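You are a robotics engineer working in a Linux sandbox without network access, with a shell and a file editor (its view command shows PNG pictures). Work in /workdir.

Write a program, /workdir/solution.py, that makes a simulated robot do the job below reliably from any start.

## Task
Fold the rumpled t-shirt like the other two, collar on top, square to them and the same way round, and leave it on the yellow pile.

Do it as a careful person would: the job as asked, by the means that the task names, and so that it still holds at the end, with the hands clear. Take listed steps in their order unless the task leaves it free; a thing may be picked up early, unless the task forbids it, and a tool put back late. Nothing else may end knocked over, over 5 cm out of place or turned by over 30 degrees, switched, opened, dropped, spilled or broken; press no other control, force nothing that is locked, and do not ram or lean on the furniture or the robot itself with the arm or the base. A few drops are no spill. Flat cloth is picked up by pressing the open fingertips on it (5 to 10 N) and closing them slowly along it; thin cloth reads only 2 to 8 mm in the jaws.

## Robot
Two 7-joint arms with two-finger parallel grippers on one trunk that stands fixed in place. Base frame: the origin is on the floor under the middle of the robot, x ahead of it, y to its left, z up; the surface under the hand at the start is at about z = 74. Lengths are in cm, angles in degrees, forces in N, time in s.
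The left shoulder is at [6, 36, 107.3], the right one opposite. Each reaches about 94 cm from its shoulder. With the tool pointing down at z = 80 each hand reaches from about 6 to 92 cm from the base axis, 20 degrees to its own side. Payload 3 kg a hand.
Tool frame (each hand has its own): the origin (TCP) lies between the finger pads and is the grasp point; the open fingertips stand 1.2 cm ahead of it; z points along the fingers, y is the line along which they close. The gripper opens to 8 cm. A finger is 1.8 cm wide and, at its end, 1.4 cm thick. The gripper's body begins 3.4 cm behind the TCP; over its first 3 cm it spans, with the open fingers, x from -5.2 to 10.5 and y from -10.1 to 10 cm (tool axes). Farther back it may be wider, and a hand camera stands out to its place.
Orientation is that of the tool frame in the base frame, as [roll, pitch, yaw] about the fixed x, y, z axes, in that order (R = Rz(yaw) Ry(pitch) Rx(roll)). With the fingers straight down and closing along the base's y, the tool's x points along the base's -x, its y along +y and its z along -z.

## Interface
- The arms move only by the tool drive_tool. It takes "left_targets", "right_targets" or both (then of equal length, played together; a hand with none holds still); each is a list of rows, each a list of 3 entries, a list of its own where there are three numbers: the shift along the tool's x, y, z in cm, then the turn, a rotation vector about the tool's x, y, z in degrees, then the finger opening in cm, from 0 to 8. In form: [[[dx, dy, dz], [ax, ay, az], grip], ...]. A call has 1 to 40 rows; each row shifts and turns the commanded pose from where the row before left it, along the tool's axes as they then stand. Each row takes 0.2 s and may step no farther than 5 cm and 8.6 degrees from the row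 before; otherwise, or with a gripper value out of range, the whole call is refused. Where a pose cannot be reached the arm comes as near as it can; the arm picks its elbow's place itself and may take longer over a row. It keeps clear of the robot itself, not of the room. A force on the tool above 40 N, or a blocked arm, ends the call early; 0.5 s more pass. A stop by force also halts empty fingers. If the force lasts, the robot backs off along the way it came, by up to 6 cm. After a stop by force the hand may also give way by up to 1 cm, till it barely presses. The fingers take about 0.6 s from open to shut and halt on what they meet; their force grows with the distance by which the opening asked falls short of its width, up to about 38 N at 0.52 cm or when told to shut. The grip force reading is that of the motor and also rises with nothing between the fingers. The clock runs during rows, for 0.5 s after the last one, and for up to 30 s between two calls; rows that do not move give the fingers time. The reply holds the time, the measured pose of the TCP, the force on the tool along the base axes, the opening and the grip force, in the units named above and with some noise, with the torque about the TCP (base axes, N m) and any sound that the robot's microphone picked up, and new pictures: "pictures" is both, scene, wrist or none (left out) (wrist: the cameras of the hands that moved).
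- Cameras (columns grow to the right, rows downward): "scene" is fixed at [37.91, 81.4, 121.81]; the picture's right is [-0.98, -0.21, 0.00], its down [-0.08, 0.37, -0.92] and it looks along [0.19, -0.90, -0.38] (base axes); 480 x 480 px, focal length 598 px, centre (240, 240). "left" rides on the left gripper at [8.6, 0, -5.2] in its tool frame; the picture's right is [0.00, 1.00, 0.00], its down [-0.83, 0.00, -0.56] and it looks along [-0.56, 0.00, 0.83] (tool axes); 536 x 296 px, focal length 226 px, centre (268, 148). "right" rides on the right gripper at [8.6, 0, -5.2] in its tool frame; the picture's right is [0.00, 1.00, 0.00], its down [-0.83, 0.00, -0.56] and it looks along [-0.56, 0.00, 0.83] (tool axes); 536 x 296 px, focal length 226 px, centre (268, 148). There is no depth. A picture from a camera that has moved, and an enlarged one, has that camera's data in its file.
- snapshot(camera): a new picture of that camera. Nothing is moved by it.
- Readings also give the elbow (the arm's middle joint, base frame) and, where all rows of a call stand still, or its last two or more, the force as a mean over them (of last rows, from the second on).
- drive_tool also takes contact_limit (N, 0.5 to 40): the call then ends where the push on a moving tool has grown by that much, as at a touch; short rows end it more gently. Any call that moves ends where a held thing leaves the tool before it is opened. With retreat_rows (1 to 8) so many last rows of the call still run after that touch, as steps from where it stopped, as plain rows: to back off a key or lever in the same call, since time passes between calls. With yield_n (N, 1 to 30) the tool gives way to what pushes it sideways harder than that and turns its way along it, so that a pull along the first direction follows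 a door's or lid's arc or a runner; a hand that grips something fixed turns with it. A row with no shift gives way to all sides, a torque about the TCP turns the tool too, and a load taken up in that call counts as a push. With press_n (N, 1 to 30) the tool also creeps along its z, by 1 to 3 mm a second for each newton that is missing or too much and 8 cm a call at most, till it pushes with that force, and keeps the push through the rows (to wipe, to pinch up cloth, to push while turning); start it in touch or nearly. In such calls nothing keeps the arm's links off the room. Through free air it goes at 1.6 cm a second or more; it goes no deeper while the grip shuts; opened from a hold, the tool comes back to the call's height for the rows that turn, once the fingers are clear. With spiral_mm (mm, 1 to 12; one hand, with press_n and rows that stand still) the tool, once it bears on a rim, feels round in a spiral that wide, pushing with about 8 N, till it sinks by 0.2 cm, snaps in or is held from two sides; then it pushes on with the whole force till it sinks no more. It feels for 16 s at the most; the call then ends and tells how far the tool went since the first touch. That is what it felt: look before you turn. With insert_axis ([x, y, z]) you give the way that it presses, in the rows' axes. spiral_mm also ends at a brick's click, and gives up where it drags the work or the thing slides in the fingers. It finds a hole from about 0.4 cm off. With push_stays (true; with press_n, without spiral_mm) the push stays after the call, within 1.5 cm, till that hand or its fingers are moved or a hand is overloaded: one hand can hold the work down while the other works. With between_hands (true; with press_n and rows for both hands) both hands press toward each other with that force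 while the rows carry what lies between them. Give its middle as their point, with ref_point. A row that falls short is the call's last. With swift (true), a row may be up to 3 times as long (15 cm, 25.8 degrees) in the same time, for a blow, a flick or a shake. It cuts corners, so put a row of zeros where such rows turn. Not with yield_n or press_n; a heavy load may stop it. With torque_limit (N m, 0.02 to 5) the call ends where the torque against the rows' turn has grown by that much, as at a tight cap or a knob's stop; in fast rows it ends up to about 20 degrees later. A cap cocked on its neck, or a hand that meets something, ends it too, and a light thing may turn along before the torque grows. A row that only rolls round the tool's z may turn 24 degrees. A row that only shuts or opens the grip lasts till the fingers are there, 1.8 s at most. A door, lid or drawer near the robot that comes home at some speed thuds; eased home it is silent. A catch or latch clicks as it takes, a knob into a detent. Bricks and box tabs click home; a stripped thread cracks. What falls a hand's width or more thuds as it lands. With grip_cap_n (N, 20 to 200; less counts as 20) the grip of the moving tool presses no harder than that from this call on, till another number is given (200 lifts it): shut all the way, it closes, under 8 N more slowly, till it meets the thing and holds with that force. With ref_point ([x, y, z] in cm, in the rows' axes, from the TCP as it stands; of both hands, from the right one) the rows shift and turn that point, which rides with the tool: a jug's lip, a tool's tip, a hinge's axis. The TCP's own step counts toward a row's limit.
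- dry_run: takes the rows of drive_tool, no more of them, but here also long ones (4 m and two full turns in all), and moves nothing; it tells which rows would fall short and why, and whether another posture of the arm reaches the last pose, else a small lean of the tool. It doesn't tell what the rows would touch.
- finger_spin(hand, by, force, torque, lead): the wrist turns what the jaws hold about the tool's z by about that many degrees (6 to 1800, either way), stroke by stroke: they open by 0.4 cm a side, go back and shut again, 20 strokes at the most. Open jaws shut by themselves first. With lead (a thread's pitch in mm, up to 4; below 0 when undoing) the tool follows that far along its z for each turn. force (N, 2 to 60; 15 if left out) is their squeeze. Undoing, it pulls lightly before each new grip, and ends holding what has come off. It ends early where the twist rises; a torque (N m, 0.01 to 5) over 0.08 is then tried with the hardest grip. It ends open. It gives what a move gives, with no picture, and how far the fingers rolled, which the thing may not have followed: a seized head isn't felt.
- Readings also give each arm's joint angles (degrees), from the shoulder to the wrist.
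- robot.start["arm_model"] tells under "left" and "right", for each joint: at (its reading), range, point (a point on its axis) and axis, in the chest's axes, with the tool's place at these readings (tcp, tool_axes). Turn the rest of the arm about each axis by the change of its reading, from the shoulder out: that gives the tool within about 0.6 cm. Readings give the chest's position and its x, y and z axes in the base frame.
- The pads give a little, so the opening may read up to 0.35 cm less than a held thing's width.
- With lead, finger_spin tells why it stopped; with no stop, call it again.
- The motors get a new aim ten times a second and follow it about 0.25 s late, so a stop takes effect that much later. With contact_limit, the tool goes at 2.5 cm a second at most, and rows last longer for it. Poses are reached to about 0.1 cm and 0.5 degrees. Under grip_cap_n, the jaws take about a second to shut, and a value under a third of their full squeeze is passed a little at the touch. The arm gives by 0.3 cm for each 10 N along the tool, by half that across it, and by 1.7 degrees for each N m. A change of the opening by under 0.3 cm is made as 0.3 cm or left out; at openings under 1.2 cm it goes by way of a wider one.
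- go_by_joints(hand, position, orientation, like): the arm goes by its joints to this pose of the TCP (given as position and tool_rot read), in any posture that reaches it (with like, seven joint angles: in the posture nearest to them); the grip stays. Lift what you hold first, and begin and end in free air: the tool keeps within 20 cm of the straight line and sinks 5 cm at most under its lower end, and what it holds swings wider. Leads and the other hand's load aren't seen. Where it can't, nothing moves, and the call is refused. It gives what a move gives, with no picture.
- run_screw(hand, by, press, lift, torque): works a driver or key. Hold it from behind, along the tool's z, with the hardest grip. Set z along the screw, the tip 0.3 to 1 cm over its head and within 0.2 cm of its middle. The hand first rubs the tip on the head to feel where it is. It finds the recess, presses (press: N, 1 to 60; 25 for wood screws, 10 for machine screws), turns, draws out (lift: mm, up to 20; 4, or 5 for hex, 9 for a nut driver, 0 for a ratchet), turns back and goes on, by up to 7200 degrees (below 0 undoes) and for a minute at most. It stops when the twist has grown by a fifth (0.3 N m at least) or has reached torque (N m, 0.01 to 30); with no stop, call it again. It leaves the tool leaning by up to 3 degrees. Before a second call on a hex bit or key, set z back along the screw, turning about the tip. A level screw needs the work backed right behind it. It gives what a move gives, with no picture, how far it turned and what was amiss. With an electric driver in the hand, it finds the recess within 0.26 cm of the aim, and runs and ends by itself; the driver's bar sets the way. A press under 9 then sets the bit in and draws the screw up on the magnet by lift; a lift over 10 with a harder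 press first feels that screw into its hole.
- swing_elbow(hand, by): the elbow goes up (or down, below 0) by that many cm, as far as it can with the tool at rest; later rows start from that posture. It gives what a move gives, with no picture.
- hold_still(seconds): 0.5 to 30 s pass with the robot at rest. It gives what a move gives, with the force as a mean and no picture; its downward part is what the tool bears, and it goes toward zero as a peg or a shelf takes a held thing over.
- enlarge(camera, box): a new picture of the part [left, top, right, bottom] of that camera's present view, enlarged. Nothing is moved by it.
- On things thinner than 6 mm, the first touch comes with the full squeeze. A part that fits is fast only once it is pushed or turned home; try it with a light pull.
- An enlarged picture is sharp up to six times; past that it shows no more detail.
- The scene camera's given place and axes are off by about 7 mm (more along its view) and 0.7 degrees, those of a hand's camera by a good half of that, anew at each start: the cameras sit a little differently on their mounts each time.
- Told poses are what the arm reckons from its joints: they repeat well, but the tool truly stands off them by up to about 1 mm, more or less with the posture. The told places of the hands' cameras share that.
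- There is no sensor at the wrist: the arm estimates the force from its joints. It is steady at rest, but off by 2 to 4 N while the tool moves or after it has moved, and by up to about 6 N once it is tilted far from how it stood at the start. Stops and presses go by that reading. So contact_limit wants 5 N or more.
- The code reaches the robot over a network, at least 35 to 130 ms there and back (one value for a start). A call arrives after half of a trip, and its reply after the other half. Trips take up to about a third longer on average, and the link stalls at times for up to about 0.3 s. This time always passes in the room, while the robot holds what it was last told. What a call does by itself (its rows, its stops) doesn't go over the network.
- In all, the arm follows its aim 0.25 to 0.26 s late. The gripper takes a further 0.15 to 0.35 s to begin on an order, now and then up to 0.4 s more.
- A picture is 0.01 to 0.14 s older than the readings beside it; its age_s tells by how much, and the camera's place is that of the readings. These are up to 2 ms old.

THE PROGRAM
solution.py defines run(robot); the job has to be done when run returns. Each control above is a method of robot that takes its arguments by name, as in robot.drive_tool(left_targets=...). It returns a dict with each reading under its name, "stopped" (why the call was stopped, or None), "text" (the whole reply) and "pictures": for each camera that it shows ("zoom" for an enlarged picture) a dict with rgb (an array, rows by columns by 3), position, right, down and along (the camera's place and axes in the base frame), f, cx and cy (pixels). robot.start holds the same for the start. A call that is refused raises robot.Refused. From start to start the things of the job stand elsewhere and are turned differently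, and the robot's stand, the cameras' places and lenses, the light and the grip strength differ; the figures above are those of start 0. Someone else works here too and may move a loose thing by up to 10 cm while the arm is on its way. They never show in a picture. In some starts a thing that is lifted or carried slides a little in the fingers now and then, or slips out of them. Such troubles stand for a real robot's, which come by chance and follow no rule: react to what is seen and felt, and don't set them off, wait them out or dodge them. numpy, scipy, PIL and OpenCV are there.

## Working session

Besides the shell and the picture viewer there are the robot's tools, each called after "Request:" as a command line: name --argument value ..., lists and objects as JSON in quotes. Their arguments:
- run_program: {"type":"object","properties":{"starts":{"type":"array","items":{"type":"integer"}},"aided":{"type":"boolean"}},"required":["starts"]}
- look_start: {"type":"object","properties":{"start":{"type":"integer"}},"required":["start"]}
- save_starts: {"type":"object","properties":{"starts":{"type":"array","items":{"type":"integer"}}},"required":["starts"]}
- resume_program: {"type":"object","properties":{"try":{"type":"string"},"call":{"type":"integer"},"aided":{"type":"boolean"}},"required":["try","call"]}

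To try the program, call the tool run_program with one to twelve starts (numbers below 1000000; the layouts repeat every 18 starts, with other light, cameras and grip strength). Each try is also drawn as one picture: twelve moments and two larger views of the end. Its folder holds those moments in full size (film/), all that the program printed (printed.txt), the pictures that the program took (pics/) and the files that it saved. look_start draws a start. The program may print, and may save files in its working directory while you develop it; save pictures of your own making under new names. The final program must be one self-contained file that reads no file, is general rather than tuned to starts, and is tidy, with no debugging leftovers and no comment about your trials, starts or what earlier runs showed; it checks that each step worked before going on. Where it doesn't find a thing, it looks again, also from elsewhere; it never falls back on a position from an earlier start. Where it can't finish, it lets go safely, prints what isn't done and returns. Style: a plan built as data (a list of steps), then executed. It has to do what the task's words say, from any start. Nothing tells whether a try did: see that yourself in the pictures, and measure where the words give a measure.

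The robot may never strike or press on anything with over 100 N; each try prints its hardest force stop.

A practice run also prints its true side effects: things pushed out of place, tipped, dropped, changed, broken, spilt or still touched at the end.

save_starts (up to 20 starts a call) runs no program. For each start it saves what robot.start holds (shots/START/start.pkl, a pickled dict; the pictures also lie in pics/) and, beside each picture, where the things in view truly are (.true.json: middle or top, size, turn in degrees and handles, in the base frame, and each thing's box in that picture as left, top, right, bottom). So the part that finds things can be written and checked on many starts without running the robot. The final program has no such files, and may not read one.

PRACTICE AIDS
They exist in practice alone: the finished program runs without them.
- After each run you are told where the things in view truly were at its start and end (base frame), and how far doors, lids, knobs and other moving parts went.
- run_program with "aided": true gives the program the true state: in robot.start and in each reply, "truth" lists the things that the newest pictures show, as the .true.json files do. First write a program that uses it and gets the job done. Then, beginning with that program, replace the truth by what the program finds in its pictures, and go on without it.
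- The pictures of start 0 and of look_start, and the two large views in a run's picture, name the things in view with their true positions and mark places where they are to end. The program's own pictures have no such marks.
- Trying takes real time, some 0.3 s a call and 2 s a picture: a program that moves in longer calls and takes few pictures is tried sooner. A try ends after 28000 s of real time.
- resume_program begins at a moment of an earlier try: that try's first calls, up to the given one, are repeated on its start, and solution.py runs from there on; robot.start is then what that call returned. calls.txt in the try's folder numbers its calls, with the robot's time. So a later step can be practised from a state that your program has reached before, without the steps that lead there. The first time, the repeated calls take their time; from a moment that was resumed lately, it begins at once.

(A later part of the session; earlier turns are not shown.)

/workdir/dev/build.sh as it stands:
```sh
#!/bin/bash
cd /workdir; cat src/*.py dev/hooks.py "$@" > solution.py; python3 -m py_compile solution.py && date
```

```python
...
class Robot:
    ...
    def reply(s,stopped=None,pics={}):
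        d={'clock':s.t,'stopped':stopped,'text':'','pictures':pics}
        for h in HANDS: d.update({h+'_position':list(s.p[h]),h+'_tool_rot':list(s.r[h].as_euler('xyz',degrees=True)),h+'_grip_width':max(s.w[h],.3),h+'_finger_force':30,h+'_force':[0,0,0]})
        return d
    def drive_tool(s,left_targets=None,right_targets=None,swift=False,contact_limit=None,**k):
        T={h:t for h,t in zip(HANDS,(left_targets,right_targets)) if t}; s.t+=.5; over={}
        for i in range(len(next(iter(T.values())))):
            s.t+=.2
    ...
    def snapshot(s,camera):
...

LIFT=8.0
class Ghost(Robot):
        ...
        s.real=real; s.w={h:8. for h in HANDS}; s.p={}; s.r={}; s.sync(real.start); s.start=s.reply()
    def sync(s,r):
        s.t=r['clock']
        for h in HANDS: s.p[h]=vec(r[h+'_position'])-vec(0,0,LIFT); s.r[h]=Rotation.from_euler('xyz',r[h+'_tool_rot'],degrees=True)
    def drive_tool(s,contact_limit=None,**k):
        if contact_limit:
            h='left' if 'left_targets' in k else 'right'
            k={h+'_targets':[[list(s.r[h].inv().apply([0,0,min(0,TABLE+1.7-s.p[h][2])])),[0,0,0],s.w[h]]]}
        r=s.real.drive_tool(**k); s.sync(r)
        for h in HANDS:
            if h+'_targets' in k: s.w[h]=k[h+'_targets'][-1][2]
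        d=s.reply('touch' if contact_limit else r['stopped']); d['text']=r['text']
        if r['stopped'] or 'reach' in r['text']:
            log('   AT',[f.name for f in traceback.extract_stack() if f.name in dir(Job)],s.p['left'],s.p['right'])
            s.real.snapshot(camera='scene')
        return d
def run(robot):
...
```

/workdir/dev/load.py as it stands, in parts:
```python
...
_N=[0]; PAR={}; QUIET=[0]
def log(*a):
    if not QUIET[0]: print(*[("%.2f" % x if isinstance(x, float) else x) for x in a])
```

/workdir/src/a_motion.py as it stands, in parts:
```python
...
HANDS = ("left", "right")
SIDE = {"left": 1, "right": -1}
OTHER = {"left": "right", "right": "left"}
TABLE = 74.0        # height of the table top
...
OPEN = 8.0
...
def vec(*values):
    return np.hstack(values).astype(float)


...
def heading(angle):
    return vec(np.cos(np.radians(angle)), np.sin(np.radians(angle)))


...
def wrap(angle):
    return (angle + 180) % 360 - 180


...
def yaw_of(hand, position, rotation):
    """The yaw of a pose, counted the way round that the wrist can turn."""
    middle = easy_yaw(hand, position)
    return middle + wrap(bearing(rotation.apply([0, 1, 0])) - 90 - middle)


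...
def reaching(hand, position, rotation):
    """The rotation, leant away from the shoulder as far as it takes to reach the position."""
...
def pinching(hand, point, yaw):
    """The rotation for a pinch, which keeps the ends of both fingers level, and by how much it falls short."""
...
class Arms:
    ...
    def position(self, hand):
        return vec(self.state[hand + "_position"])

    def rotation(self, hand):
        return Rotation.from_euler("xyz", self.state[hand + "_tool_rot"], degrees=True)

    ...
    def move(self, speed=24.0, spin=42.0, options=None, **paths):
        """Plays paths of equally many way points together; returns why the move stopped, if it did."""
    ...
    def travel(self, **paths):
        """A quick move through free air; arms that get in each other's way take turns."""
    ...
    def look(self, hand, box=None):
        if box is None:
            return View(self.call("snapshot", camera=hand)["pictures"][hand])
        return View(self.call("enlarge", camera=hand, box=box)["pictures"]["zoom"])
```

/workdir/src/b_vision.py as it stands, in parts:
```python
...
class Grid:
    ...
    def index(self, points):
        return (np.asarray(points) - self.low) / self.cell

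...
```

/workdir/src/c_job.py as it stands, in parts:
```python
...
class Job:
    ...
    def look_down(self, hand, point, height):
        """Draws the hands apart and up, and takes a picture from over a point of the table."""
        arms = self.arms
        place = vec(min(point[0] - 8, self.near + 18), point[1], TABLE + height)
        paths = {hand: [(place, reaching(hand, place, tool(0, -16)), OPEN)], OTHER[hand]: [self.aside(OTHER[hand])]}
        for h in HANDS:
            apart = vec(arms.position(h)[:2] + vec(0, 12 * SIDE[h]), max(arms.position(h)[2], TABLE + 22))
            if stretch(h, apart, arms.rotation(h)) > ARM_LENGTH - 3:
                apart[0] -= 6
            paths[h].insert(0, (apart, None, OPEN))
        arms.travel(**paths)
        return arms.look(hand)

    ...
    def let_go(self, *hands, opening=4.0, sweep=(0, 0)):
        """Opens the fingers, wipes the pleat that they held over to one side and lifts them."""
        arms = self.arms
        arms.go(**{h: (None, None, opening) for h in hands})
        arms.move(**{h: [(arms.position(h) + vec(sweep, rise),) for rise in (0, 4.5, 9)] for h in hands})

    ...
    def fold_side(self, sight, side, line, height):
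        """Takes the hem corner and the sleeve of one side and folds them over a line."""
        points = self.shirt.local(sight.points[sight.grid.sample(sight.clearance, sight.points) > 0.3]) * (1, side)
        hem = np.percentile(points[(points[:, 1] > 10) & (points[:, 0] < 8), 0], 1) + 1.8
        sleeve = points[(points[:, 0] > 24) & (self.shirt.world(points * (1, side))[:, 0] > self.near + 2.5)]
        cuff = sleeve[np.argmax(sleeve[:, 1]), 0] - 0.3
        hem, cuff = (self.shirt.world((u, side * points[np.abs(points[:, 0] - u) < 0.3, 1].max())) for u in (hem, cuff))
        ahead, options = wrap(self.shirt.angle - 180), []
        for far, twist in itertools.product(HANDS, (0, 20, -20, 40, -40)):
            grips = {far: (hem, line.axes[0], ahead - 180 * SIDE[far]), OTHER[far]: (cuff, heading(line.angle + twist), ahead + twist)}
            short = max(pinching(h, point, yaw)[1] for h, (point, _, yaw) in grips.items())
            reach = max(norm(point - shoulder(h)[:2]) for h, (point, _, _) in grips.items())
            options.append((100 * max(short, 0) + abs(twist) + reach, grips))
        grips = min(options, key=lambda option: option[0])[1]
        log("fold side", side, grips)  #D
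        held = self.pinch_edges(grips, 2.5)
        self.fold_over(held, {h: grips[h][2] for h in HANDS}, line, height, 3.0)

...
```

```bash
cd /workdir && python3 - <<'EOF'
p='dev/ghost.py'; s=open(p).read()
s=s.replace("LIFT=8.0","""LIFT=6.0
_stretch=stretch
def stretch(h,p,r): return max(_stretch(h,p,r),_stretch(h,p+vec(0,0,LIFT),r))
_J=open('joints.txt','w')""")
s=s.replace("""        for h in HANDS:
            if h+'_targets' in k""","""        print('#%d'%(_N[0]+1),'/'.join([f.name for f in traceback.extract_stack() if f.name in dir(Job)][-2:]),*[f"{h[0]} {s.p[h].round().astype(int)} y{yaw_of(h,s.p[h],s.r[h]):.0f} {np.round(r[h+'_joint angles']).astype(int)}" for h in HANDS],file=_J,flush=True)
        for h in HANDS:
            if h+'_targets' in k""")
s=s.replace("            s.real.snapshot(camera='scene')\n","")
s=s.replace("        for h in HANDS: s.p[h]=vec(r[h+'_position'])","        s.last=r\n        for h in HANDS: s.p[h]=vec(r[h+'_position'])")
s=s.replace("    def sync(s,r):","""    def reply(s,*a,**k): return {**{h+'_joint angles':s.last[h+'_joint angles'] for h in HANDS},**Robot.reply(s,*a,**k)}
    def go_by_joints(s,position,**k):
        r=s.real.go_by_joints(position=list(vec(position)+vec(0,0,LIFT)),**k); s.sync(r); log('   by joints',k['hand'],r[k['hand']+'_joint angles']); return s.reply(r['stopped'])
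    def sync(s,r):""")
open(p,'w').write(s)
p='src/c_job.py'; s=open(p).read()
old=s[s.index("        for h in HANDS:\n            apart = vec("):s.index("        arms.travel(**paths)\n        return arms.look(hand)")]
s=s.replace(old,'''        for h in HANDS:
            x, y, z = arms.position(h)
            clear = vec(min(x - 3, self.near + 32), y + 10 * SIDE[h], max(z, TABLE + 22))
            paths[h].insert(0, (clear, reaching(h, clear, arms.rotation(h)), OPEN))
''')
old=s[s.index("        ahead, options = wrap("):s.index('        log("fold side"')]
s=s.replace(old,'''        ahead, options = wrap(self.shirt.angle - 180), []
        for far, twist, slant in itertools.product(HANDS, (0, 20, -20, 35, -35), (0, 20, -20)):
            grips = {far: (hem, heading(line.angle + twist), ahead + twist - 180 * SIDE[far]),
                     OTHER[far]: (cuff, heading(line.angle + slant), ahead + slant)}
            short = max(pinching(h, point, yaw)[1] for h, (point, _, yaw) in grips.items())
            options.append((100 * max(short, 0) + abs(twist) + abs(slant) + 3 * SIDE[far] * cuff[1], grips))
        grips = min(options, key=lambda option: option[0])[1]
''')
s=s.replace("""        arms.move(**{h: [(arms.position(h) + vec(sweep, rise),) for rise in (0, 4.5, 9)] for h in hands})""",
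"""        places = {h: [arms.position(h) + vec(sweep, rise) for rise in (0, 4.5, 9)] for h in hands}
        arms.move(**{h: [(place, reaching(h, place, arms.rotation(h))) for place in places[h]] for h in hands})""")
open(p,'w').write(s)
EOF
cat > dev/gl.sh <<'EOF'
#!/bin/bash
# trouble lines of a batch
for d in $(ls -d /workdir/runs/$1_start* | sort -t t -k3 -n); do echo "== ${d##*/}"; grep -E "AT |!!|SETBACK|Error|by joints" $d/log.txt | sed -E 's/np.float64//g; s/array//g; s/ hand out of reach, approached as far as the arm can//g; s/([0-9]\.[0-9])[0-9]+/\1/g; s/; the commanded pose is now the measured one//; s/ \(1 is at the shoulder\)//g; s/row [0-9]+ \(row/(row/g' | cut -c1-170 | head -${2:-6}; done
EOF
chmod +x dev/gl.sh; Q=1 python3 dev/mock.py 4;  dev/build.sh dev/ghost.py
```

```text
sim time 164
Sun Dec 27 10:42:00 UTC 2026
```

Request:
run_program --starts '[0,2,3,8,11,14]'

```text
start 0: the program ran to its end; ended at 196 s after 100 calls; force stops 0; side effects: none; picture: runs/024_start0/film.png
truly, at the start (base frame, cm): yellow pile top [52.2, -29.4, 78.0], turned -122.0 degrees; yellow t-shirt middle [70.3, 33.3, 76.2], its own corners (two of the hem, then the upper outer ends) [[75.0, 36.3, 74.3], [69.9, 32.7, 74.2], [66.2, 39.0, 74.1], [76.2, 22.5, 74.2]], the middle of its top edge [66.2, 29.2, 74.2], 22% lying open; yellow pile middle [51.5, -29.6, 77.1], turned -121.0 degrees; folded yellow t-shirt middle [52.4, -29.3, 75.0], turned -123.0 degrees
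truly, at the end (base frame, cm): yellow pile top [52.2, -29.4, 78.0], turned -122.0 degrees; yellow t-shirt middle [70.3, 33.3, 76.2], its own corners (two of the hem, then the upper outer ends) [[75.0, 36.3, 74.3], [69.9, 32.7, 74.2], [66.2, 39.0, 74.1], [76.2, 22.5, 74.2]], the middle of its top edge [66.2, 29.2, 74.2], 22% lying open; yellow pile middle [51.5, -29.6, 77.1], turned -121.0 degrees; folded yellow t-shirt middle [52.4, -29.3, 75.0], turned -123.0 degrees
Not done: fold it in half, lay it on the pile, check how it lies (a move did not arrive: out of reach).

start 2: the program ran to its end; ended at 140 s after 67 calls; force stops 0; side effects: none; picture: runs/024_start2/film.png
truly, at the start (base frame, cm): yellow pile top [64.1, -37.7, 78.0], turned -59.0 degrees; yellow t-shirt middle [70.8, 23.4, 76.2], its own corners (two of the hem, then the upper outer ends) [[75.8, 25.9, 74.3], [70.4, 22.8, 74.2], [67.3, 29.5, 74.1], [75.6, 12.1, 74.2]], the middle of its top edge [66.3, 19.8, 74.2], 22% lying open; yellow pile middle [64.0, -38.4, 77.1], turned -57.0 degrees; folded yellow t-shirt middle [64.5, -37.8, 75.0], turned -60.0 degrees
truly, at the end (base frame, cm): yellow pile top [64.1, -37.7, 78.0], turned -59.0 degrees; yellow t-shirt middle [70.8, 23.4, 76.2], its own corners (two of the hem, then the upper outer ends) [[75.8, 25.9, 74.3], [70.4, 22.8, 74.2], [67.3, 29.5, 74.1], [75.6, 12.1, 74.2]], the middle of its top edge [66.3, 19.8, 74.2], 22% lying open; yellow pile middle [64.0, -38.4, 77.1], turned -57.0 degrees; folded yellow t-shirt middle [64.5, -37.8, 75.0], turned -60.0 degrees
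Not done: fold one side in, fold the other side in, fold it in half, lay it on the pile, check how it lies (the shirt lies out of reach).

start 3: the program ran to its end; ended at 161 s after 81 calls; force stops 0; side effects: none; picture: runs/024_start3/film.png
truly, at the start (base frame, cm): yellow pile top [57.1, -65.8, 78.0], turned -65.0 degrees; yellow t-shirt middle [67.7, -5.4, 76.2], its own corners (two of the hem, then the upper outer ends) [[72.1, -2.0, 74.3], [67.4, -6.1, 74.2], [63.2, -0.1, 74.1], [74.5, -15.7, 74.1]], the middle of its top edge [64.0, -9.8, 74.2], 22% lying open
truly, at the end (base frame, cm): yellow pile top [57.1, -65.8, 78.0], turned -65.0 degrees; yellow t-shirt middle [67.7, -5.4, 76.2], its own corners (two of the hem, then the upper outer ends) [[72.1, -2.0, 74.3], [67.4, -6.1, 74.2], [63.2, -0.1, 74.1], [74.5, -15.7, 74.2]], the middle of its top edge [64.0, -9.8, 74.2], 22% lying open
Not done: fold one side in, fold the other side in, fold it in half, lay it on the pile, check how it lies (a move did not arrive: out of reach).

start 8: the program ran to its end; ended at 200 s after 103 calls; force stops 0; side effects: none; picture: runs/024_start8/film.png
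truly, at the start (base frame, cm): yellow pile top [63.7, -21.2, 78.0], turned -82.0 degrees; yellow t-shirt middle [78.3, 34.7, 76.2], its own corners (two of the hem, then the upper outer ends) [[82.3, 38.6, 74.3], [78.1, 34.1, 74.2], [73.2, 39.6, 74.1], [86.2, 25.3, 74.2]], the middle of its top edge [75.1, 29.9, 74.2], 22% lying open; yellow pile middle [63.2, -21.7, 77.1], turned -80.0 degrees; folded yellow t-shirt middle [64.3, -20.5, 75.0], turned -83.0 degrees
truly, at the end (base frame, cm): yellow pile top [63.7, -21.2, 78.0], turned -82.0 degrees; yellow t-shirt middle [78.3, 34.7, 76.2], its own corners (two of the hem, then the upper outer ends) [[82.3, 38.6, 74.3], [78.1, 34.1, 74.2], [73.2, 39.6, 74.1], [86.2, 25.3, 74.2]], the middle of its top edge [75.1, 29.9, 74.2], 22% lying open; yellow pile middle [63.2, -21.7, 77.1], turned -80.0 degrees; folded yellow t-shirt middle [64.3, -20.5, 75.0], turned -83.0 degrees
Not done: fold one side in, fold the other side in, fold it in half, lay it on the pile, check how it lies (a move did not arrive: out of reach).

start 11: the program ran to its end; ended at 479 s after 215 calls; force stops 0; side effects: none; picture: runs/024_start11/film.png
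truly, at the start (base frame, cm): yellow pile top [67.1, -28.4, 78.0], turned -70.0 degrees; yellow t-shirt middle [81.7, 33.6, 76.2], its own corners (two of the hem, then the upper outer ends) [[86.7, 36.0, 74.3], [81.3, 33.0, 74.2], [78.3, 39.8, 74.1], [86.3, 22.2, 74.1]], the middle of its top edge [77.2, 30.0, 74.2], 22% lying open; yellow pile middle [66.8, -29.0, 77.1], turned -68.0 degrees; folded yellow t-shirt middle [67.6, -28.1, 75.0], turned -71.0 degrees
truly, at the end (base frame, cm): yellow pile top [67.1, -28.4, 78.0], turned -70.0 degrees; yellow t-shirt middle [81.7, 33.6, 76.2], its own corners (two of the hem, then the upper outer ends) [[86.7, 36.0, 74.3], [81.3, 33.0, 74.2], [78.3, 39.8, 74.1], [86.3, 22.2, 74.1]], the middle of its top edge [77.2, 30.0, 74.2], 22% lying open; yellow pile middle [66.8, -29.0, 77.1], turned -68.0 degrees; folded yellow t-shirt middle [67.6, -28.1, 75.0], turned -71.0 degrees
Not done: spread the shirt, lay it flat, face down, fold one side in, fold the other side in, fold it in half, lay it on the pile, check how it lies (a move did not arrive: out of reach).

start 14: the program ran to its end; ended at 227 s after 116 calls; force stops 0; side effects: none; picture: runs/024_start14/film.png
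truly, at the start (base frame, cm): yellow pile top [48.3, -18.0, 78.0], turned -70.0 degrees; yellow t-shirt middle [64.1, 38.1, 76.2], its own corners (two of the hem, then the upper outer ends) [[68.9, 40.9, 74.3], [63.8, 37.5, 74.2], [60.2, 44.0, 74.1], [69.6, 27.1, 74.1]], the middle of its top edge [59.9, 34.2, 74.2], 22% lying open; yellow pile middle [48.0, -18.6, 77.1], turned -69.0 degrees; folded yellow t-shirt middle [48.8, -17.8, 75.0], turned -72.0 degrees
truly, at the end (base frame, cm): yellow pile top [48.3, -18.0, 78.0], turned -70.0 degrees; yellow t-shirt middle [64.1, 38.1, 76.2], its own corners (two of the hem, then the upper outer ends) [[68.9, 40.9, 74.3], [63.8, 37.5, 74.2], [60.2, 44.0, 74.1], [69.6, 27.1, 74.1]], the middle of its top edge [59.9, 34.2, 74.2], 22% lying open; yellow pile middle [48.0, -18.6, 77.1], turned -69.0 degrees; folded yellow t-shirt middle [48.8, -17.8, 75.0], turned -72.0 degrees
Not done: fold it in half, lay it on the pile, check how it lies (a move did not arrive: out of reach).
```

```bash
cd /workdir; dev/gl.sh 024 5; cat runs/024_start0/joints.txt | head -70
```

```text
== 024_start0
   AT ['fold_second_side', 'overview', 'look_down'] [67.1 12.7 90.9] [43.1 16.7 86. ]
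   !! #68 ['right: (row 1: the arm would meet the other arm; short by 6.9 cm and 0.0 degrees)']
   AT ['fold_second_side', 'overview', 'look_down'] [ 44.6  10.4 121. ] [42.8  3.9 91.1]
   !! #70 ['right: (row 4: the arm would meet the other arm; short by 4.1 cm and 1.0 degrees)']
   AT ['fold_second_side', 'overview', 'look_down'] [ 44.6  10.4 121. ] [42.8  3.8 91. ]
== 024_start2
SETBACK #68 Undone('the shirt lies out of reach')
SETBACK #73 Undone('the shirt lies out of reach')
SETBACK #78 Undone('the shirt lies out of reach')
SETBACK #83 Undone('the shirt lies out of reach')
== 024_start3
   AT ['fold_first_side', 'fold_side', 'pinch_edges', 'hover'] [43.4 -5.4 98. ] [ 62.8 -19.2 102.8]
   !! #58 ['left: (row 6: the arm would meet the other arm; short by 4.3 cm and 1.0 degrees)']
   AT ['fold_first_side', 'fold_side', 'pinch_edges', 'hover'] [ 43.6 -11.   94. ] [ 73.6 -25.3  77.7]
   !! #60 ['left: (row 2: the arm would meet the other arm; short by 2.1 cm and 0.0 degrees)']
   AT ['fold_first_side', 'fold_side', 'pinch_edges', 'hover'] [ 43.6 -11.   94. ] [ 73.6 -25.3  77.7]
== 024_start8
   AT ['fold_first_side', 'fold_side', 'fold_over'] [74.4 -1.2 80.2] [45.5 -5.2 87.1]
   !! #76 ['right: (row 6: the arm would meet the other arm; short by 2.6 cm and 0.0 degrees)']
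SETBACK #76 Setback('a move did not arrive: out of reach')
   AT ['put_down'] [74.5 -1.1 80.2] [45.6 -5.1 87. ]
   !! #77 ['right: (row 1: the arm would meet the other arm; short by 3.8 cm and 0.0 degrees)']
== 024_start11
SETBACK #107 Undone('the shirt does not lie flat')
SETBACK #216 Undone('the shirt does not lie flat')
   AT ['spread', 'take_lowest_point'] [53.8 39.2 97.9] [ 56.1  -1.7 124.5]
   !! #240 ['right: (row 2: joint 1 at its end; short by 3.9 cm and 0.0 degrees)']
SETBACK #240 Setback('a move did not arrive: out of reach')
== 024_start14
   AT ['fold_in_half', 'fold_over'] [33.8 22.4 88.2] [33.   7.6 87.4]
   !! #89 ['left: (row 16: the arm would meet the other arm; short by 1.1 cm and 1.0 degrees)']
SETBACK #89 Setback('a move did not arrive: out of reach')
   AT ['put_down'] [33.8 22.4 88.2] [33.1  7.6 87.4]
   !! #90 ['left: (row 1: the arm would meet the other arm; short by 3.8 cm and 0.0 degrees)']
#4 pick_up/look_down l [ 48  33 108] y-0 [  5 -14  -1 122   1  89   4] r [ 42 -34 106] y0 [  6 -35  -2 145  -2  71   5]
#6 pinch/hover l [60 36 79] y-0 [  3  20  -2 129   2  31  -1] r [ 42 -34 106] y0 [  6 -35  -2 145  -2  71   5]
#7 pinch/close_on_cloth l [60 36 76] y-0 [  2  24  -2 128   2  27  -1] r [ 42 -34 106] y0 [  6 -35  -2 145  -2  71   5]
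#8 pinch/close_on_cloth l [60 36 77] y-0 [  2  22  -2 129   2  29  -1] r [ 42 -34 106] y0 [  6 -35  -2 145  -2  71   5]
#9 spread/take_lowest_point l [ 46   7 127] y-90 [ 26  -8   9  89   1  99 -55] r [ 42 -37  98] y80 [ 32 -43 -44 157   0  53 -84]
#12 spread/take_lowest_point l [46 30 99] y-90 [ 16 -24  -8 147  -4  57 -79] r [46 -7 94] y90 [ 51  -4 -15 134  -1  49 -53]
#14 pinch/hover l [46 30 99] y-90 [ 16 -24  -8 147  -4  57 -79] r [47  0 77] y84 [ 54  24 -11 128  10  30 -48]
#15 pinch/close_on_cloth l [46 30 99] y-90 [ 16 -24  -8 147  -4  57 -79] r [47  0 76] y84 [ 53  25 -11 127  10  29 -49]
#16 pinch/close_on_cloth l [46 30 99] y-90 [ 16 -24  -8 147  -4  57 -79] r [47  0 77] y84 [ 54  23 -11 128   9  30 -48]
#17 spread l [46 31 99] y-90 [ 16 -24  -8 147  -4  57 -79] r [47  0 77] y84 [ 54  23 -11 128   9  30 -48]
#18 spread l [ 46  38 109] y-90 [ 12 -30 -13 136  -7  73 -88] r [47  0 77] y84 [ 54  23 -11 128   9  30 -48]
#19 spread/take_lowest_point l [42 39 98] y-80 [ 15 -34 -31 155  13  57 -99] r [ 46  -5 127] y90 [ 50  -5 -11  86  -1  99 -51]
#22 spread/take_lowest_point l [46 10 94] y-90 [ 29  -6   4 137   1  49 -57] r [ 46 -27  98] y90 [ 43 -26 -30 146 -15  58 -66]
#24 pinch/hover l [47  1 77] y-91 [ 35  23   5 128  -4  29 -47] r [ 46 -27  98] y90 [ 43 -26 -30 146 -15  58 -66]
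#25 pinch/close_on_cloth l [47  1 76] y-91 [ 35  24   5 128  -4  28 -47] r [ 46 -27  98] y90 [ 43 -26 -30 146 -15  58 -66]
#26 pinch/close_on_cloth l [47  1 77] y-91 [ 35  23   5 128  -4  29 -47] r [ 46 -27  98] y90 [ 43 -26 -30 146 -15  58 -66]
#27 spread/lay_out l [ 40  31 109] y-90 [ 17 -40  -7 143  -5  77 -77] r [ 40 -14 109] y90 [ 53 -29 -17 134  -8  74 -49]
#28 spread/lay_out l [66 31 77] y-90 [ 14  31 -10 115   8  35 -91] r [ 66 -14  77] y90 [ 39  37 -20 106  18  40 -81]
#29 lay_out/let_go l [66 31 77] y-90 [ 14  30 -10 116   8  35 -91] r [ 66 -14  77] y90 [ 39  37 -20 106  18  40 -81]
#30 lay_out/let_go l [66 31 86] y-90 [ 15  20 -11 116   5  44 -89] r [ 66 -14  86] y90 [ 42  28 -24 106  14  49 -79]
#31 overview/look_down l [ 44   9 121] y-0 [ 23  -6   8  94   9 106  32] r [ 42 -33 106] y0 [ 25 -38 -18 145 -12  71  15]
#33 pinch/hover l [55 28 77] y-132 [  22   18  -12  138    9   25 -130] r [41  9 77] y47 [ 53  25   0 124   1  30   4]
#34 pinch/close_on_cloth l [55 28 76] y-132 [  22   19  -11  138   10   23 -130] r [41  9 77] y47 [ 53  25   0 124   1  30   4]
#35 pinch/close_on_cloth l [55 28 76] y-132 [  22   19  -11  138   10   23 -130] r [40  8 76] y47 [ 53  26   0 124   1  29   4]
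#36 pinch/close_on_cloth l [55 28 77] y-132 [  22   17  -12  138    9   25 -129] r [41  8 77] y47 [ 52  25   0 124   0  31   4]
#37 lay/swing l [ 31  19 117] y-90 [ 23 -47   7 136   5  90 -62] r [ 31  -5 114] y90 [ 55 -29  -3 129  -2  81 -38]
#39 lay_flat/lay l [74 19 77] y-90 [ 13  43   1  91   0  45 -76] r [71 -5 77] y90 [ 35  47 -12  85  11  49 -70]
#40 lay/let_go l [74 19 77] y-90 [ 13  43   1  92   0  45 -76] r [71 -5 77] y90 [ 35  47 -12  85  11  48 -70]
#41 lay/let_go l [76 19 86] y-90 [ 13  40   1  83   0  57 -77] r [73 -5 86] y90 [ 35  44 -14  77  11  60 -70]
#42 overview/look_down l [ 48   7 121] y-0 [ 20   2  12  85   8 107  32] r [ 42 -34 106] y0 [ 22 -36 -15 145  -9  71  12]
#44 pinch_edges/hover l [36 24 78] y-90 [ 30  -4  -9 169  -2  15 -68] r [37 -4 77] y90 [ 53  11  -6 147   2  22 -45]
#47 lay/pinch_edges l [37 25 77] y-90 [ 30  -2 -10 169  -1  13 -69] r [37 -4 77] y90 [ 56  12  -9 148   4  21 -46]
#48 pinch_edges/close_on_cloth l [37 25 76] y-90 [ 30   1  -9 168   2  11 -71] r [37 -4 77] y90 [ 56  12  -9 148   4  21 -46]
#49 pinch_edges/close_on_cloth l [37 25 76] y-90 [ 30   1  -9 168   2  11 -71] r [37 -4 76] y90 [ 56  14  -8 147   5  19 -47]
#50 pinch_edges/close_on_cloth l [39 25 77] y-90 [ 29   0 -10 165   1  15 -71] r [39 -4 77] y90 [ 54  13  -9 145   5  22 -48]
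#51 lay/swing l [ 27  25 119] y-90 [ 30 -57  -1 138  -1  99 -60] r [ 27  -4 119] y90 [ 58 -32  -1 124   0  88 -32]
#53 lay_flat/lay l [71 25 77] y-90 [ 20  39 -11 101  10  42 -87] r [71 -4 77] y90 [ 36  50 -13  81  13  51 -71]
#54 lay/let_go l [71 25 77] y-90 [ 20  39 -11 101  10  42 -87] r [71 -4 77] y90 [ 36  50 -13  81  13  50 -71]
#55 lay/let_go l [74 25 86] y-90 [ 21  34 -13  94   9  53 -86] r [74 -4 86] y90 [ 34  47 -13  72  11  62 -70]
#56 overview/look_down l [ 45  10 121] y0 [ 29  -6   0  95   8 105  31] r [ 42 -34 106] y0 [ 23 -37 -17 145 -10  71  13]
#58 pinch_edges/hover l [72 -5 78] y-180 [  23   60   14   60  -14   61 -142] r [ 43 -14  78] y0 [ 33   8  -3 151   1  21  30]
#61 fold_side/pinch_edges l [72 -5 77] y-180 [  24   62   14   59  -14   60 -142] r [ 43 -14  77] y0 [ 33  10  -2 150   1  19  29]
#62 pinch_edges/close_on_cloth l [72 -5 76] y-180 [  24   63   14   59  -14   60 -142] r [ 43 -14  77] y0 [ 33  10  -2 150   1  19  29]
#63 pinch_edges/close_on_cloth l [72 -5 76] y-180 [  24   63   14   59  -14   60 -142] r [ 43 -14  76] y0 [ 33  12  -2 150   1  18  29]
#64 pinch_edges/close_on_cloth l [72 -3 77] y-180 [  21   59   15   64  -15   58 -143] r [ 43 -12  77] y0 [ 34  11  -2 149   1  20  32]
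#65 fold_side/fold_over l [72  5 77] y-180 [  -8   57   40   85  -26   44 -146] r [43 14 77] y-0 [ 54  38   2  99 -12  56  63]
#66 fold_over/let_go l [72  5 77] y-180 [  -8   57   40   85  -26   44 -146] r [43 14 77] y-0 [ 54  38   2  99 -12  56  63]
#67 fold_over/let_go l [72  8 86] y-180 [ -15   47   45   89  -22   50 -148] r [43 17 86] y-0 [ 55  34   3  91 -10  68  62]
#68 overview/look_down l [67 13 91] y-180 [  -4   24   24  106    6   48 -166] r [43 17 86] y-0 [ 55  33   3  91 -10  68  62]
#69 overview/look_down l [ 45  10 121] y0 [  7  -7  20  95  10 106  29] r [43 17 86] y-0 [ 55  33   3  91 -10  68  62]
#70 overview/look_down l [ 45  10 121] y0 [  7  -7  20  95  10 106  29] r [43  4 91] y-0 [ 48  10   2 119  -9  59  55]
#71 overview/look_down l [ 45  10 121] y0 [  7  -7  20  95  10 106  29] r [43  4 91] y-0 [ 48  10   2 119  -9  59  54]
#72 put_down l [ 45  10 122] y0 [  7  -7  20  94  10 107  29] r [43  4 91] y-0 [ 48  10   2 119  -9  59  54]
#73 put_down l [ 45  10 121] y0 [  7  -7  20  94  10 107  29] r [43  4 92] y-0 [ 54  10  -5 119  -8  60  54]
#74 put_down l [ 45  10 121] y0 [  7  -7  20  94  10 107  29] r [43  4 92] y-0 [ 54  10  -5 119  -8  60  54]
#75 overview/look_down l [ 43  16 122] y0 [-30 -20  44 101  18 109  14] r [42  2 92] y-0 [125  36 -84 122  31  66  25]
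#76 overview/look_down l [ 43  14 121] y0 [-30 -19  46 100  18 109  16] r [42  2 92] y0 [125  36 -84 122  31  66  25]
#77 overview/look_down l [ 43  15 121] y0 [-30 -19  45 100  18 109  16] r [ 42 -34 106] y-0 [ 134   48 -140  144   29   79  -23]
#78 overview/look_down l [ 44  10 121] y0 [-29 -12  52  95  16 107  24] r [ 42 -34 106] y-0 [ 134   48 -140  144   29   79  -23]
#80 pinch_edges/hover l [72 26 83] y-180 [ -31   46   48   97  -40   57 -148] r [43 35 90] y0 [ 94  77 -79  50  64  81  46]
#81 pinch_edges/hover l [72 26 82] y-180 [ -31   46   48   97  -40   56 -148] r [43 35 90] y0 [ 94  77 -79  50  64  81  46]
#82 pinch_edges/hover l [72 26 82] y-180 [ -31   46   48   97  -40   56 -148] r [43 35 78] y-0 [ 88  74 -49  53  40  63  52]
#83 pinch_edges/hover l [72 26 78] y-180 [ -29   50   45   96  -43   52 -147] r [43 35 78] y-0 [ 88  74 -49  53  40  63  52]
#86 fold_side/pinch_edges l [72 26 77] y-180 [ -29   51   44   96  -43   52 -147] r [43 35 77] y-0 [ 88  75 -49  52  40  62  53]
#87 pinch_edges/close_on_cloth l [72 26 76] y-180 [ -28   52   43   96  -44   51 -147] r [43 35 77] y-0 [ 88  75 -49  52  40  62  53]
#88 pinch_edges/close_on_cloth l [72 26 76] y-180 [ -28   52   43   96  -44   51 -147] r [43 35 76] y-0 [ 87  76 -48  51  40  62  53]
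#89 pinch_edges/close_on_cloth l [72 24 77] y-180 [ -27   51   44   96  -43   52 -145] r [43 33 77] y-0 [ 91  70 -48  63  40  58  50]
#90 fold_side/fold_over l [72 16 77] y-180 [ -19   62   55   84  -65   74 -130] r [43  7 77] y-0 [ 94  35 -44 124  66  34   0]
#91 fold_over/let_go l [72 16 77] y-180 [ -20   62   55   84  -65   74 -130] r [43  7 77] y-0 [ 94  35 -44 124  66  34   0]
#92 fold_over/let_go l [72 13 86] y-180 [ -17   57   60   80  -60   82 -131] r [43  4 86] y-0 [106  20 -60 131  49  37  10]
```

```bash
cd /workdir && grep -E "^#(5[3-9]|6[0-9]|7[0-6]) " runs/024_start8/joints.txt; grep -E "^#(5[5-9]|6[0-9]|7[0-9]|8[0-9]) " runs/024_start14/joints.txt | cut -c1-170;  grep -E "^fold|survey" runs/024_start{8,2,11}/log.txt | sed -E 's/np.float64//g; s/array//g; s/([0-9]\.[0-9])[0-9]+/\1/g' | cut -c1-200; grep -v PEEK runs/024_start11/log.txt | grep -v "touch\|hold" | sed -E 's/np.float64//g; s/array//g; s/([0-9]\.[0-9])[0-9]+/\1/g'| sed -n 8,26p | cut -c1-150
```

```text
#53 overview/look_down l [ 50  10 121] y-0 [  0   4  28  83   6 108  29] r [ 42 -29 106] y0 [ 24 -35 -10 144  -6  70  18]
#55 pinch_edges/hover l [73 -5 78] y-180 [  12   68   39   55  -39   68 -134] r [44 -5 78] y-0 [ 34  15   5 139  -2  26  40]
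#58 lay/pinch_edges l [73 -5 77] y-180 [  11   70   41   54  -42   68 -134] r [44 -5 77] y-0 [ 34  17   4 139  -3  24  40]
#59 pinch_edges/close_on_cloth l [73 -5 76] y-180 [  11   71   40   54  -42   67 -134] r [44 -5 77] y-0 [ 34  17   4 139  -3  24  40]
#60 pinch_edges/close_on_cloth l [73 -5 76] y-180 [  11   71   40   54  -42   67 -134] r [44 -5 76] y-0 [ 34  19   4 139  -3  23  41]
#61 pinch_edges/close_on_cloth l [73 -3 77] y-180 [   8   67   41   60  -41   66 -134] r [44 -3 77] y-0 [ 35  18   5 136  -3  26  42]
#62 lay/swing l [ 29  24 119] y-90 [-26 -64  26 135  24 105 -97] r [ 29  -5 119] y90 [ 54 -31   0 123   0  88 -37]
#64 lay_flat/lay l [73 24 77] y-90 [-134  -53  136   92   43   54 -103] r [73 -5 77] y90 [ 33  52 -12  76  12  53 -71]
#65 lay/let_go l [73 24 76] y-90 [-134  -53  136   92   43   53 -103] r [73 -5 77] y90 [ 33  53 -12  76  12  53 -71]
#66 lay/let_go l [76 24 86] y-90 [-135  -49  133   84   38   64 -100] r [76 -5 86] y90 [ 31  50 -12  65  10  65 -71]
#67 overview/look_down l [ 47   9 121] y-0 [-70 -29  76  87  31 115  10] r [ 42 -29 106] y0 [ 28 -35 -14 144  -9  71  20]
#69 pinch_edges/hover l [74 -6 78] y-180 [-128  -70  141   54   38   62 -160] r [ 45 -15  78] y0 [ 35  10  -7 148   4  22  25]
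#72 fold_side/pinch_edges l [74 -6 77] y-180 [-128  -71  141   53   38   62 -160] r [ 46 -16  77] y0 [ 34  12  -6 148   4  20  24]
#73 pinch_edges/close_on_cloth l [74 -6 76] y-180 [-128  -72  141   52   38   61 -160] r [ 46 -16  77] y0 [ 34  12  -6 148   4  20  24]
#74 pinch_edges/close_on_cloth l [74 -6 76] y-180 [-128  -72  141   52   38   61 -160] r [ 46 -16  76] y0 [ 34  14  -6 148   5  19  24]
#75 pinch_edges/close_on_cloth l [74 -4 77] y-180 [-127  -68  140   59   39   59 -163] r [ 46 -14  77] y0 [ 36  12  -6 146   4  21  27]
#76 fold_side/fold_over l [74 -1 80] y-180 [-140  -60  161   59   18   64 -158] r [46 -5 87] y0 [ 41   4  -3 136   0  39  38]
#55 lay/let_go l [64 29 86] y-90 [ 23  19 -17 118   8  44 -89] r [64  0 86] y90 [ 38  34  -7  93   5  53 -61]
#56 overview/look_down l [ 36  15 121] y-0 [ 21 -24   7 112  10 106  29] r [ 42 -24 106] y-0 [ 24 -32  -5 143  -3  69  21]
#58 pinch_edges/hover l [63 -1 78] y-180 [  25   40    9   97   -8   44 -143] r [ 34 -10  78] y0 [ 31   2  12 160  -1  18  44]
#61 fold_side/pinch_edges l [63 -1 77] y-180 [  25   41    9   97   -8   43 -142] r [ 34 -10  77] y0 [ 31   5  11 159  -3  16  45]
#62 pinch_edges/close_on_cloth l [63 -1 76] y-180 [  25   42    9   96   -9   42 -142] r [ 34 -10  77] y0 [ 31   5  11 159  -3  16  45]
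#63 pinch_edges/close_on_cloth l [63 -1 76] y-180 [  25   42    9   96   -9   42 -142] r [ 34 -10  76] y0 [ 32   7  10 159  -5  14  46]
#64 pinch_edges/close_on_cloth l [63  1 77] y-180 [  23   39    9   99   -9   42 -144] r [34 -8 77] y0 [ 33   6  12 157  -4  17  48]
#65 fold_side/fold_over l [63  9 77] y-180 [   6   34   18  114    8   28 -166] r [34 18 77] y-0 [ 51  38  15 101 -18  58  76]
#66 fold_over/let_go l [63  9 77] y-180 [   6   34   18  114    8   28 -166] r [34 18 77] y-0 [ 51  38  15 101 -18  58  76]
#67 fold_over/let_go l [63 12 86] y-180 [   0   22   22  116   10   38 -168] r [34 21 86] y-0 [ 52  34  16  92 -15  70  75]
#68 overview/look_down l [ 36  15 121] y0 [-10 -29  29 111  18 109  18] r [ 42 -24 106] y0 [ 30 -32 -10 142  -6  70  23]
#70 pinch_edges/hover l [34 39 78] y-1 [-56 -16  64 173  47  20 -39] r [63 30 77] y214 [  43   69   11   55  -35   28 -143]
#73 fold_side/pinch_edges l [34 40 77] y-1 [-60 -12  66 173  43  16 -37] r [63 30 77] y214 [  44   70   10   54  -35   27 -143]
#74 pinch_edges/close_on_cloth l [34 40 77] y-1 [-60 -12  66 173  43  16 -37] r [63 30 76] y214 [  44   71   10   53  -35   27 -143]
#75 pinch_edges/close_on_cloth l [34 40 76] y-1 [-66  -7  71 174  36  11 -32] r [63 30 76] y214 [  44   71   10   53  -35   27 -143]
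#76 pinch_edges/close_on_cloth l [34 38 77] y-1 [-55 -13  66 173  46  18 -35] r [64 28 77] y214 [  42   68   11   58  -35   26 -143]
#77 fold_side/fold_over l [34 12 77] y-0 [-46 -48 103 150  55  49   8] r [64 20 77] y216 [  25   66   29   60  -19   49 -167]
#78 fold_over/let_go l [34 12 77] y-0 [-46 -48 103 150  56  49   7] r [64 20 77] y216 [  25   66   29   60  -19   49 -167]
#79 fold_over/let_go l [34  9 86] y-0 [-34 -49  85 147  44  62  14] r [64 17 86] y216 [  19   53   32   71  -17   52 -167]
#80 overview/look_down l [ 36  19 114] y-0 [-30 -41  39 125  24 105   2] r [ 42 -24 106] y-1 [-14 -37  27 142  17  72   4]
#82 pinch_edges/hover l [64 22 78] y-90 [-24  35  38 116 -32  40 -55] r [63  8 78] y90 [ 12  53  34  81 -33  56 -36]
#85 fold_in_half/pinch_edges l [64 22 77] y-90 [-23  36  37 115 -33  40 -55] r [64  8 77] y90 [ 12  54  33  80 -33  56 -37]
#86 pinch_edges/close_on_cloth l [64 22 76] y-90 [-22  38  36 115 -34  39 -54] r [64  8 77] y90 [ 12  54  33  80 -33  56 -37]
#87 pinch_edges/close_on_cloth l [64 22 76] y-90 [-22  38  36 115 -34  39 -54] r [64  8 76] y90 [ 13  56  33  80 -33  55 -37]
#88 pinch_edges/close_on_cloth l [62 22 77] y-90 [-24  34  37 119 -33  38 -54] r [62  7 77] y90 [ 10  53  35  84 -33  55 -35]
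#89 fold_in_half/fold_over l [34 22 88] y-90 [ -7 -45  49 174  45  39 -91] r [33  8 87] y90 [  5   7  54 137 -26  36 -10]
runs/024_start8/log.txt:survey 40.4 -81.0 49.0 [ 62.9 -21.3] 9.4 [21.7 18. ] [77.  34.1] ((-10.6), (49.0)) bench [76.4  9.3]
runs/024_start8/log.txt:fold side 1.0 {'left': (([74.4, -6.6]), ([0., 1.]), (-180.0)), 'right': (([ 45.5, -16. ]), ([0., 1.]), (-0.0))}
runs/024_start8/log.txt:fold side 1.0 {'left': (([74.6, -6.6]), ([-0.,  1.]), (-179.9)), 'right': (([ 45.7, -16. ]), ([-0.,  1.]), (0.0))}
runs/024_start8/log.txt:fold side 1.0 {'left': (([74.6, -6.6]), ([-0.,  1.]), (-179.9)), 'right': (([ 45.5, -16. ]), ([-0.,  1.]), (0.0))}
runs/024_start8/log.txt:fold side 1.0 {'left': (([74.6, -6.6]), ([-0.,  1.]), (-179.9)), 'right': (([ 45.5, -16. ]), ([-0.,  1.]), (0.0))}
runs/024_start2/log.txt:survey 34.8 -90.2 40.2 [ 63.2 -37.4] 32.7 [21.6 18.9] [69.7 23.9] ((-23.6), (40.2)) bench [79.8  0.4]
runs/024_start2/log.txt:fold side 1.0 {'left': (([ 78. , -15.6]), ([0.6, 0.8]), (-215.0)), 'right': (([ 48.9, -24.8]), ([0., 1.]), (-0.0))}
runs/024_start2/log.txt:fold side 1.0 {'left': (([ 77.8, -15.6]), ([0.6, 0.8]), (-215.0)), 'right': (([ 48.7, -25. ]), ([0., 1.]), (-0.0))}
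runs/024_start2/log.txt:fold side 1.0 {'left': (([ 77.8, -15.6]), ([0.6, 0.8]), (-215.1)), 'right': (([ 48.9, -24.8]), ([0., 1.]), (-0.1))}
runs/024_start2/log.txt:fold side 1.0 {'left': (([ 77.8, -15.6]), ([0.6, 0.8]), (-215.0)), 'right': (([ 48.7, -25. ]), ([0., 1.]), (-0.0))}
runs/024_start11/log.txt:survey 44.8 -81.4 49.4 [ 66.3 -28.6] 21.8 [22.1 18.6] [80.6 33. ] ((-15.9), (49.4)) bench [79.8  2.1]
STEP lay it flat, face down #30 46.6
SHOW #32 49.7
shape 1.0 crease 45.9 -4.5 angle 45.6 up None
lay [1. 0.] {'left': ([39.1,  8.6]), 'right': ([ 36.2, -15.2])} {'left': ([66.7, 27.8]), 'right': ([52.8,  8.3])} {'left': -132.5, 'right': 47.4} turn
SHOW #43 72.1
print 13.1
shape 1.0 crease 0 80.0 angle -0.2 up True
lay [1. 0.] {'left': ([36.2, 15.2]), 'right': ([ 35. , -16.9])} {'left': ([83.9, 17.2]), 'right': ([ 82.6, -14.9])} {'left': -90.2, 'right': 89.7} tur
SHOW #54 96.0
print 13.2
shape 1.0 crease 0 80.0 angle 0.0 up True
lay [1. 0.] {'left': ([36.2, 15.2]), 'right': ([ 35. , -16.9])} {'left': ([84. , 17.3]), 'right': ([ 82.8, -14.8])} {'left': -89.9, 'right': 90.0} tur
SHOW #65 118.7
print 13.0
shape 1.0 crease 0 80.0 angle -0.0 up True
lay [1. 0.] {'left': ([36.2, 15.2]), 'right': ([ 35. , -16.9])} {'left': ([84. , 17.3]), 'right': ([ 82.8, -14.8])} {'left': -90.0, 'right': 89.9} tur
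SHOW #76 140.8
print 13.2
shape 1.0 crease 0 80.0 angle -0.0 up True
```

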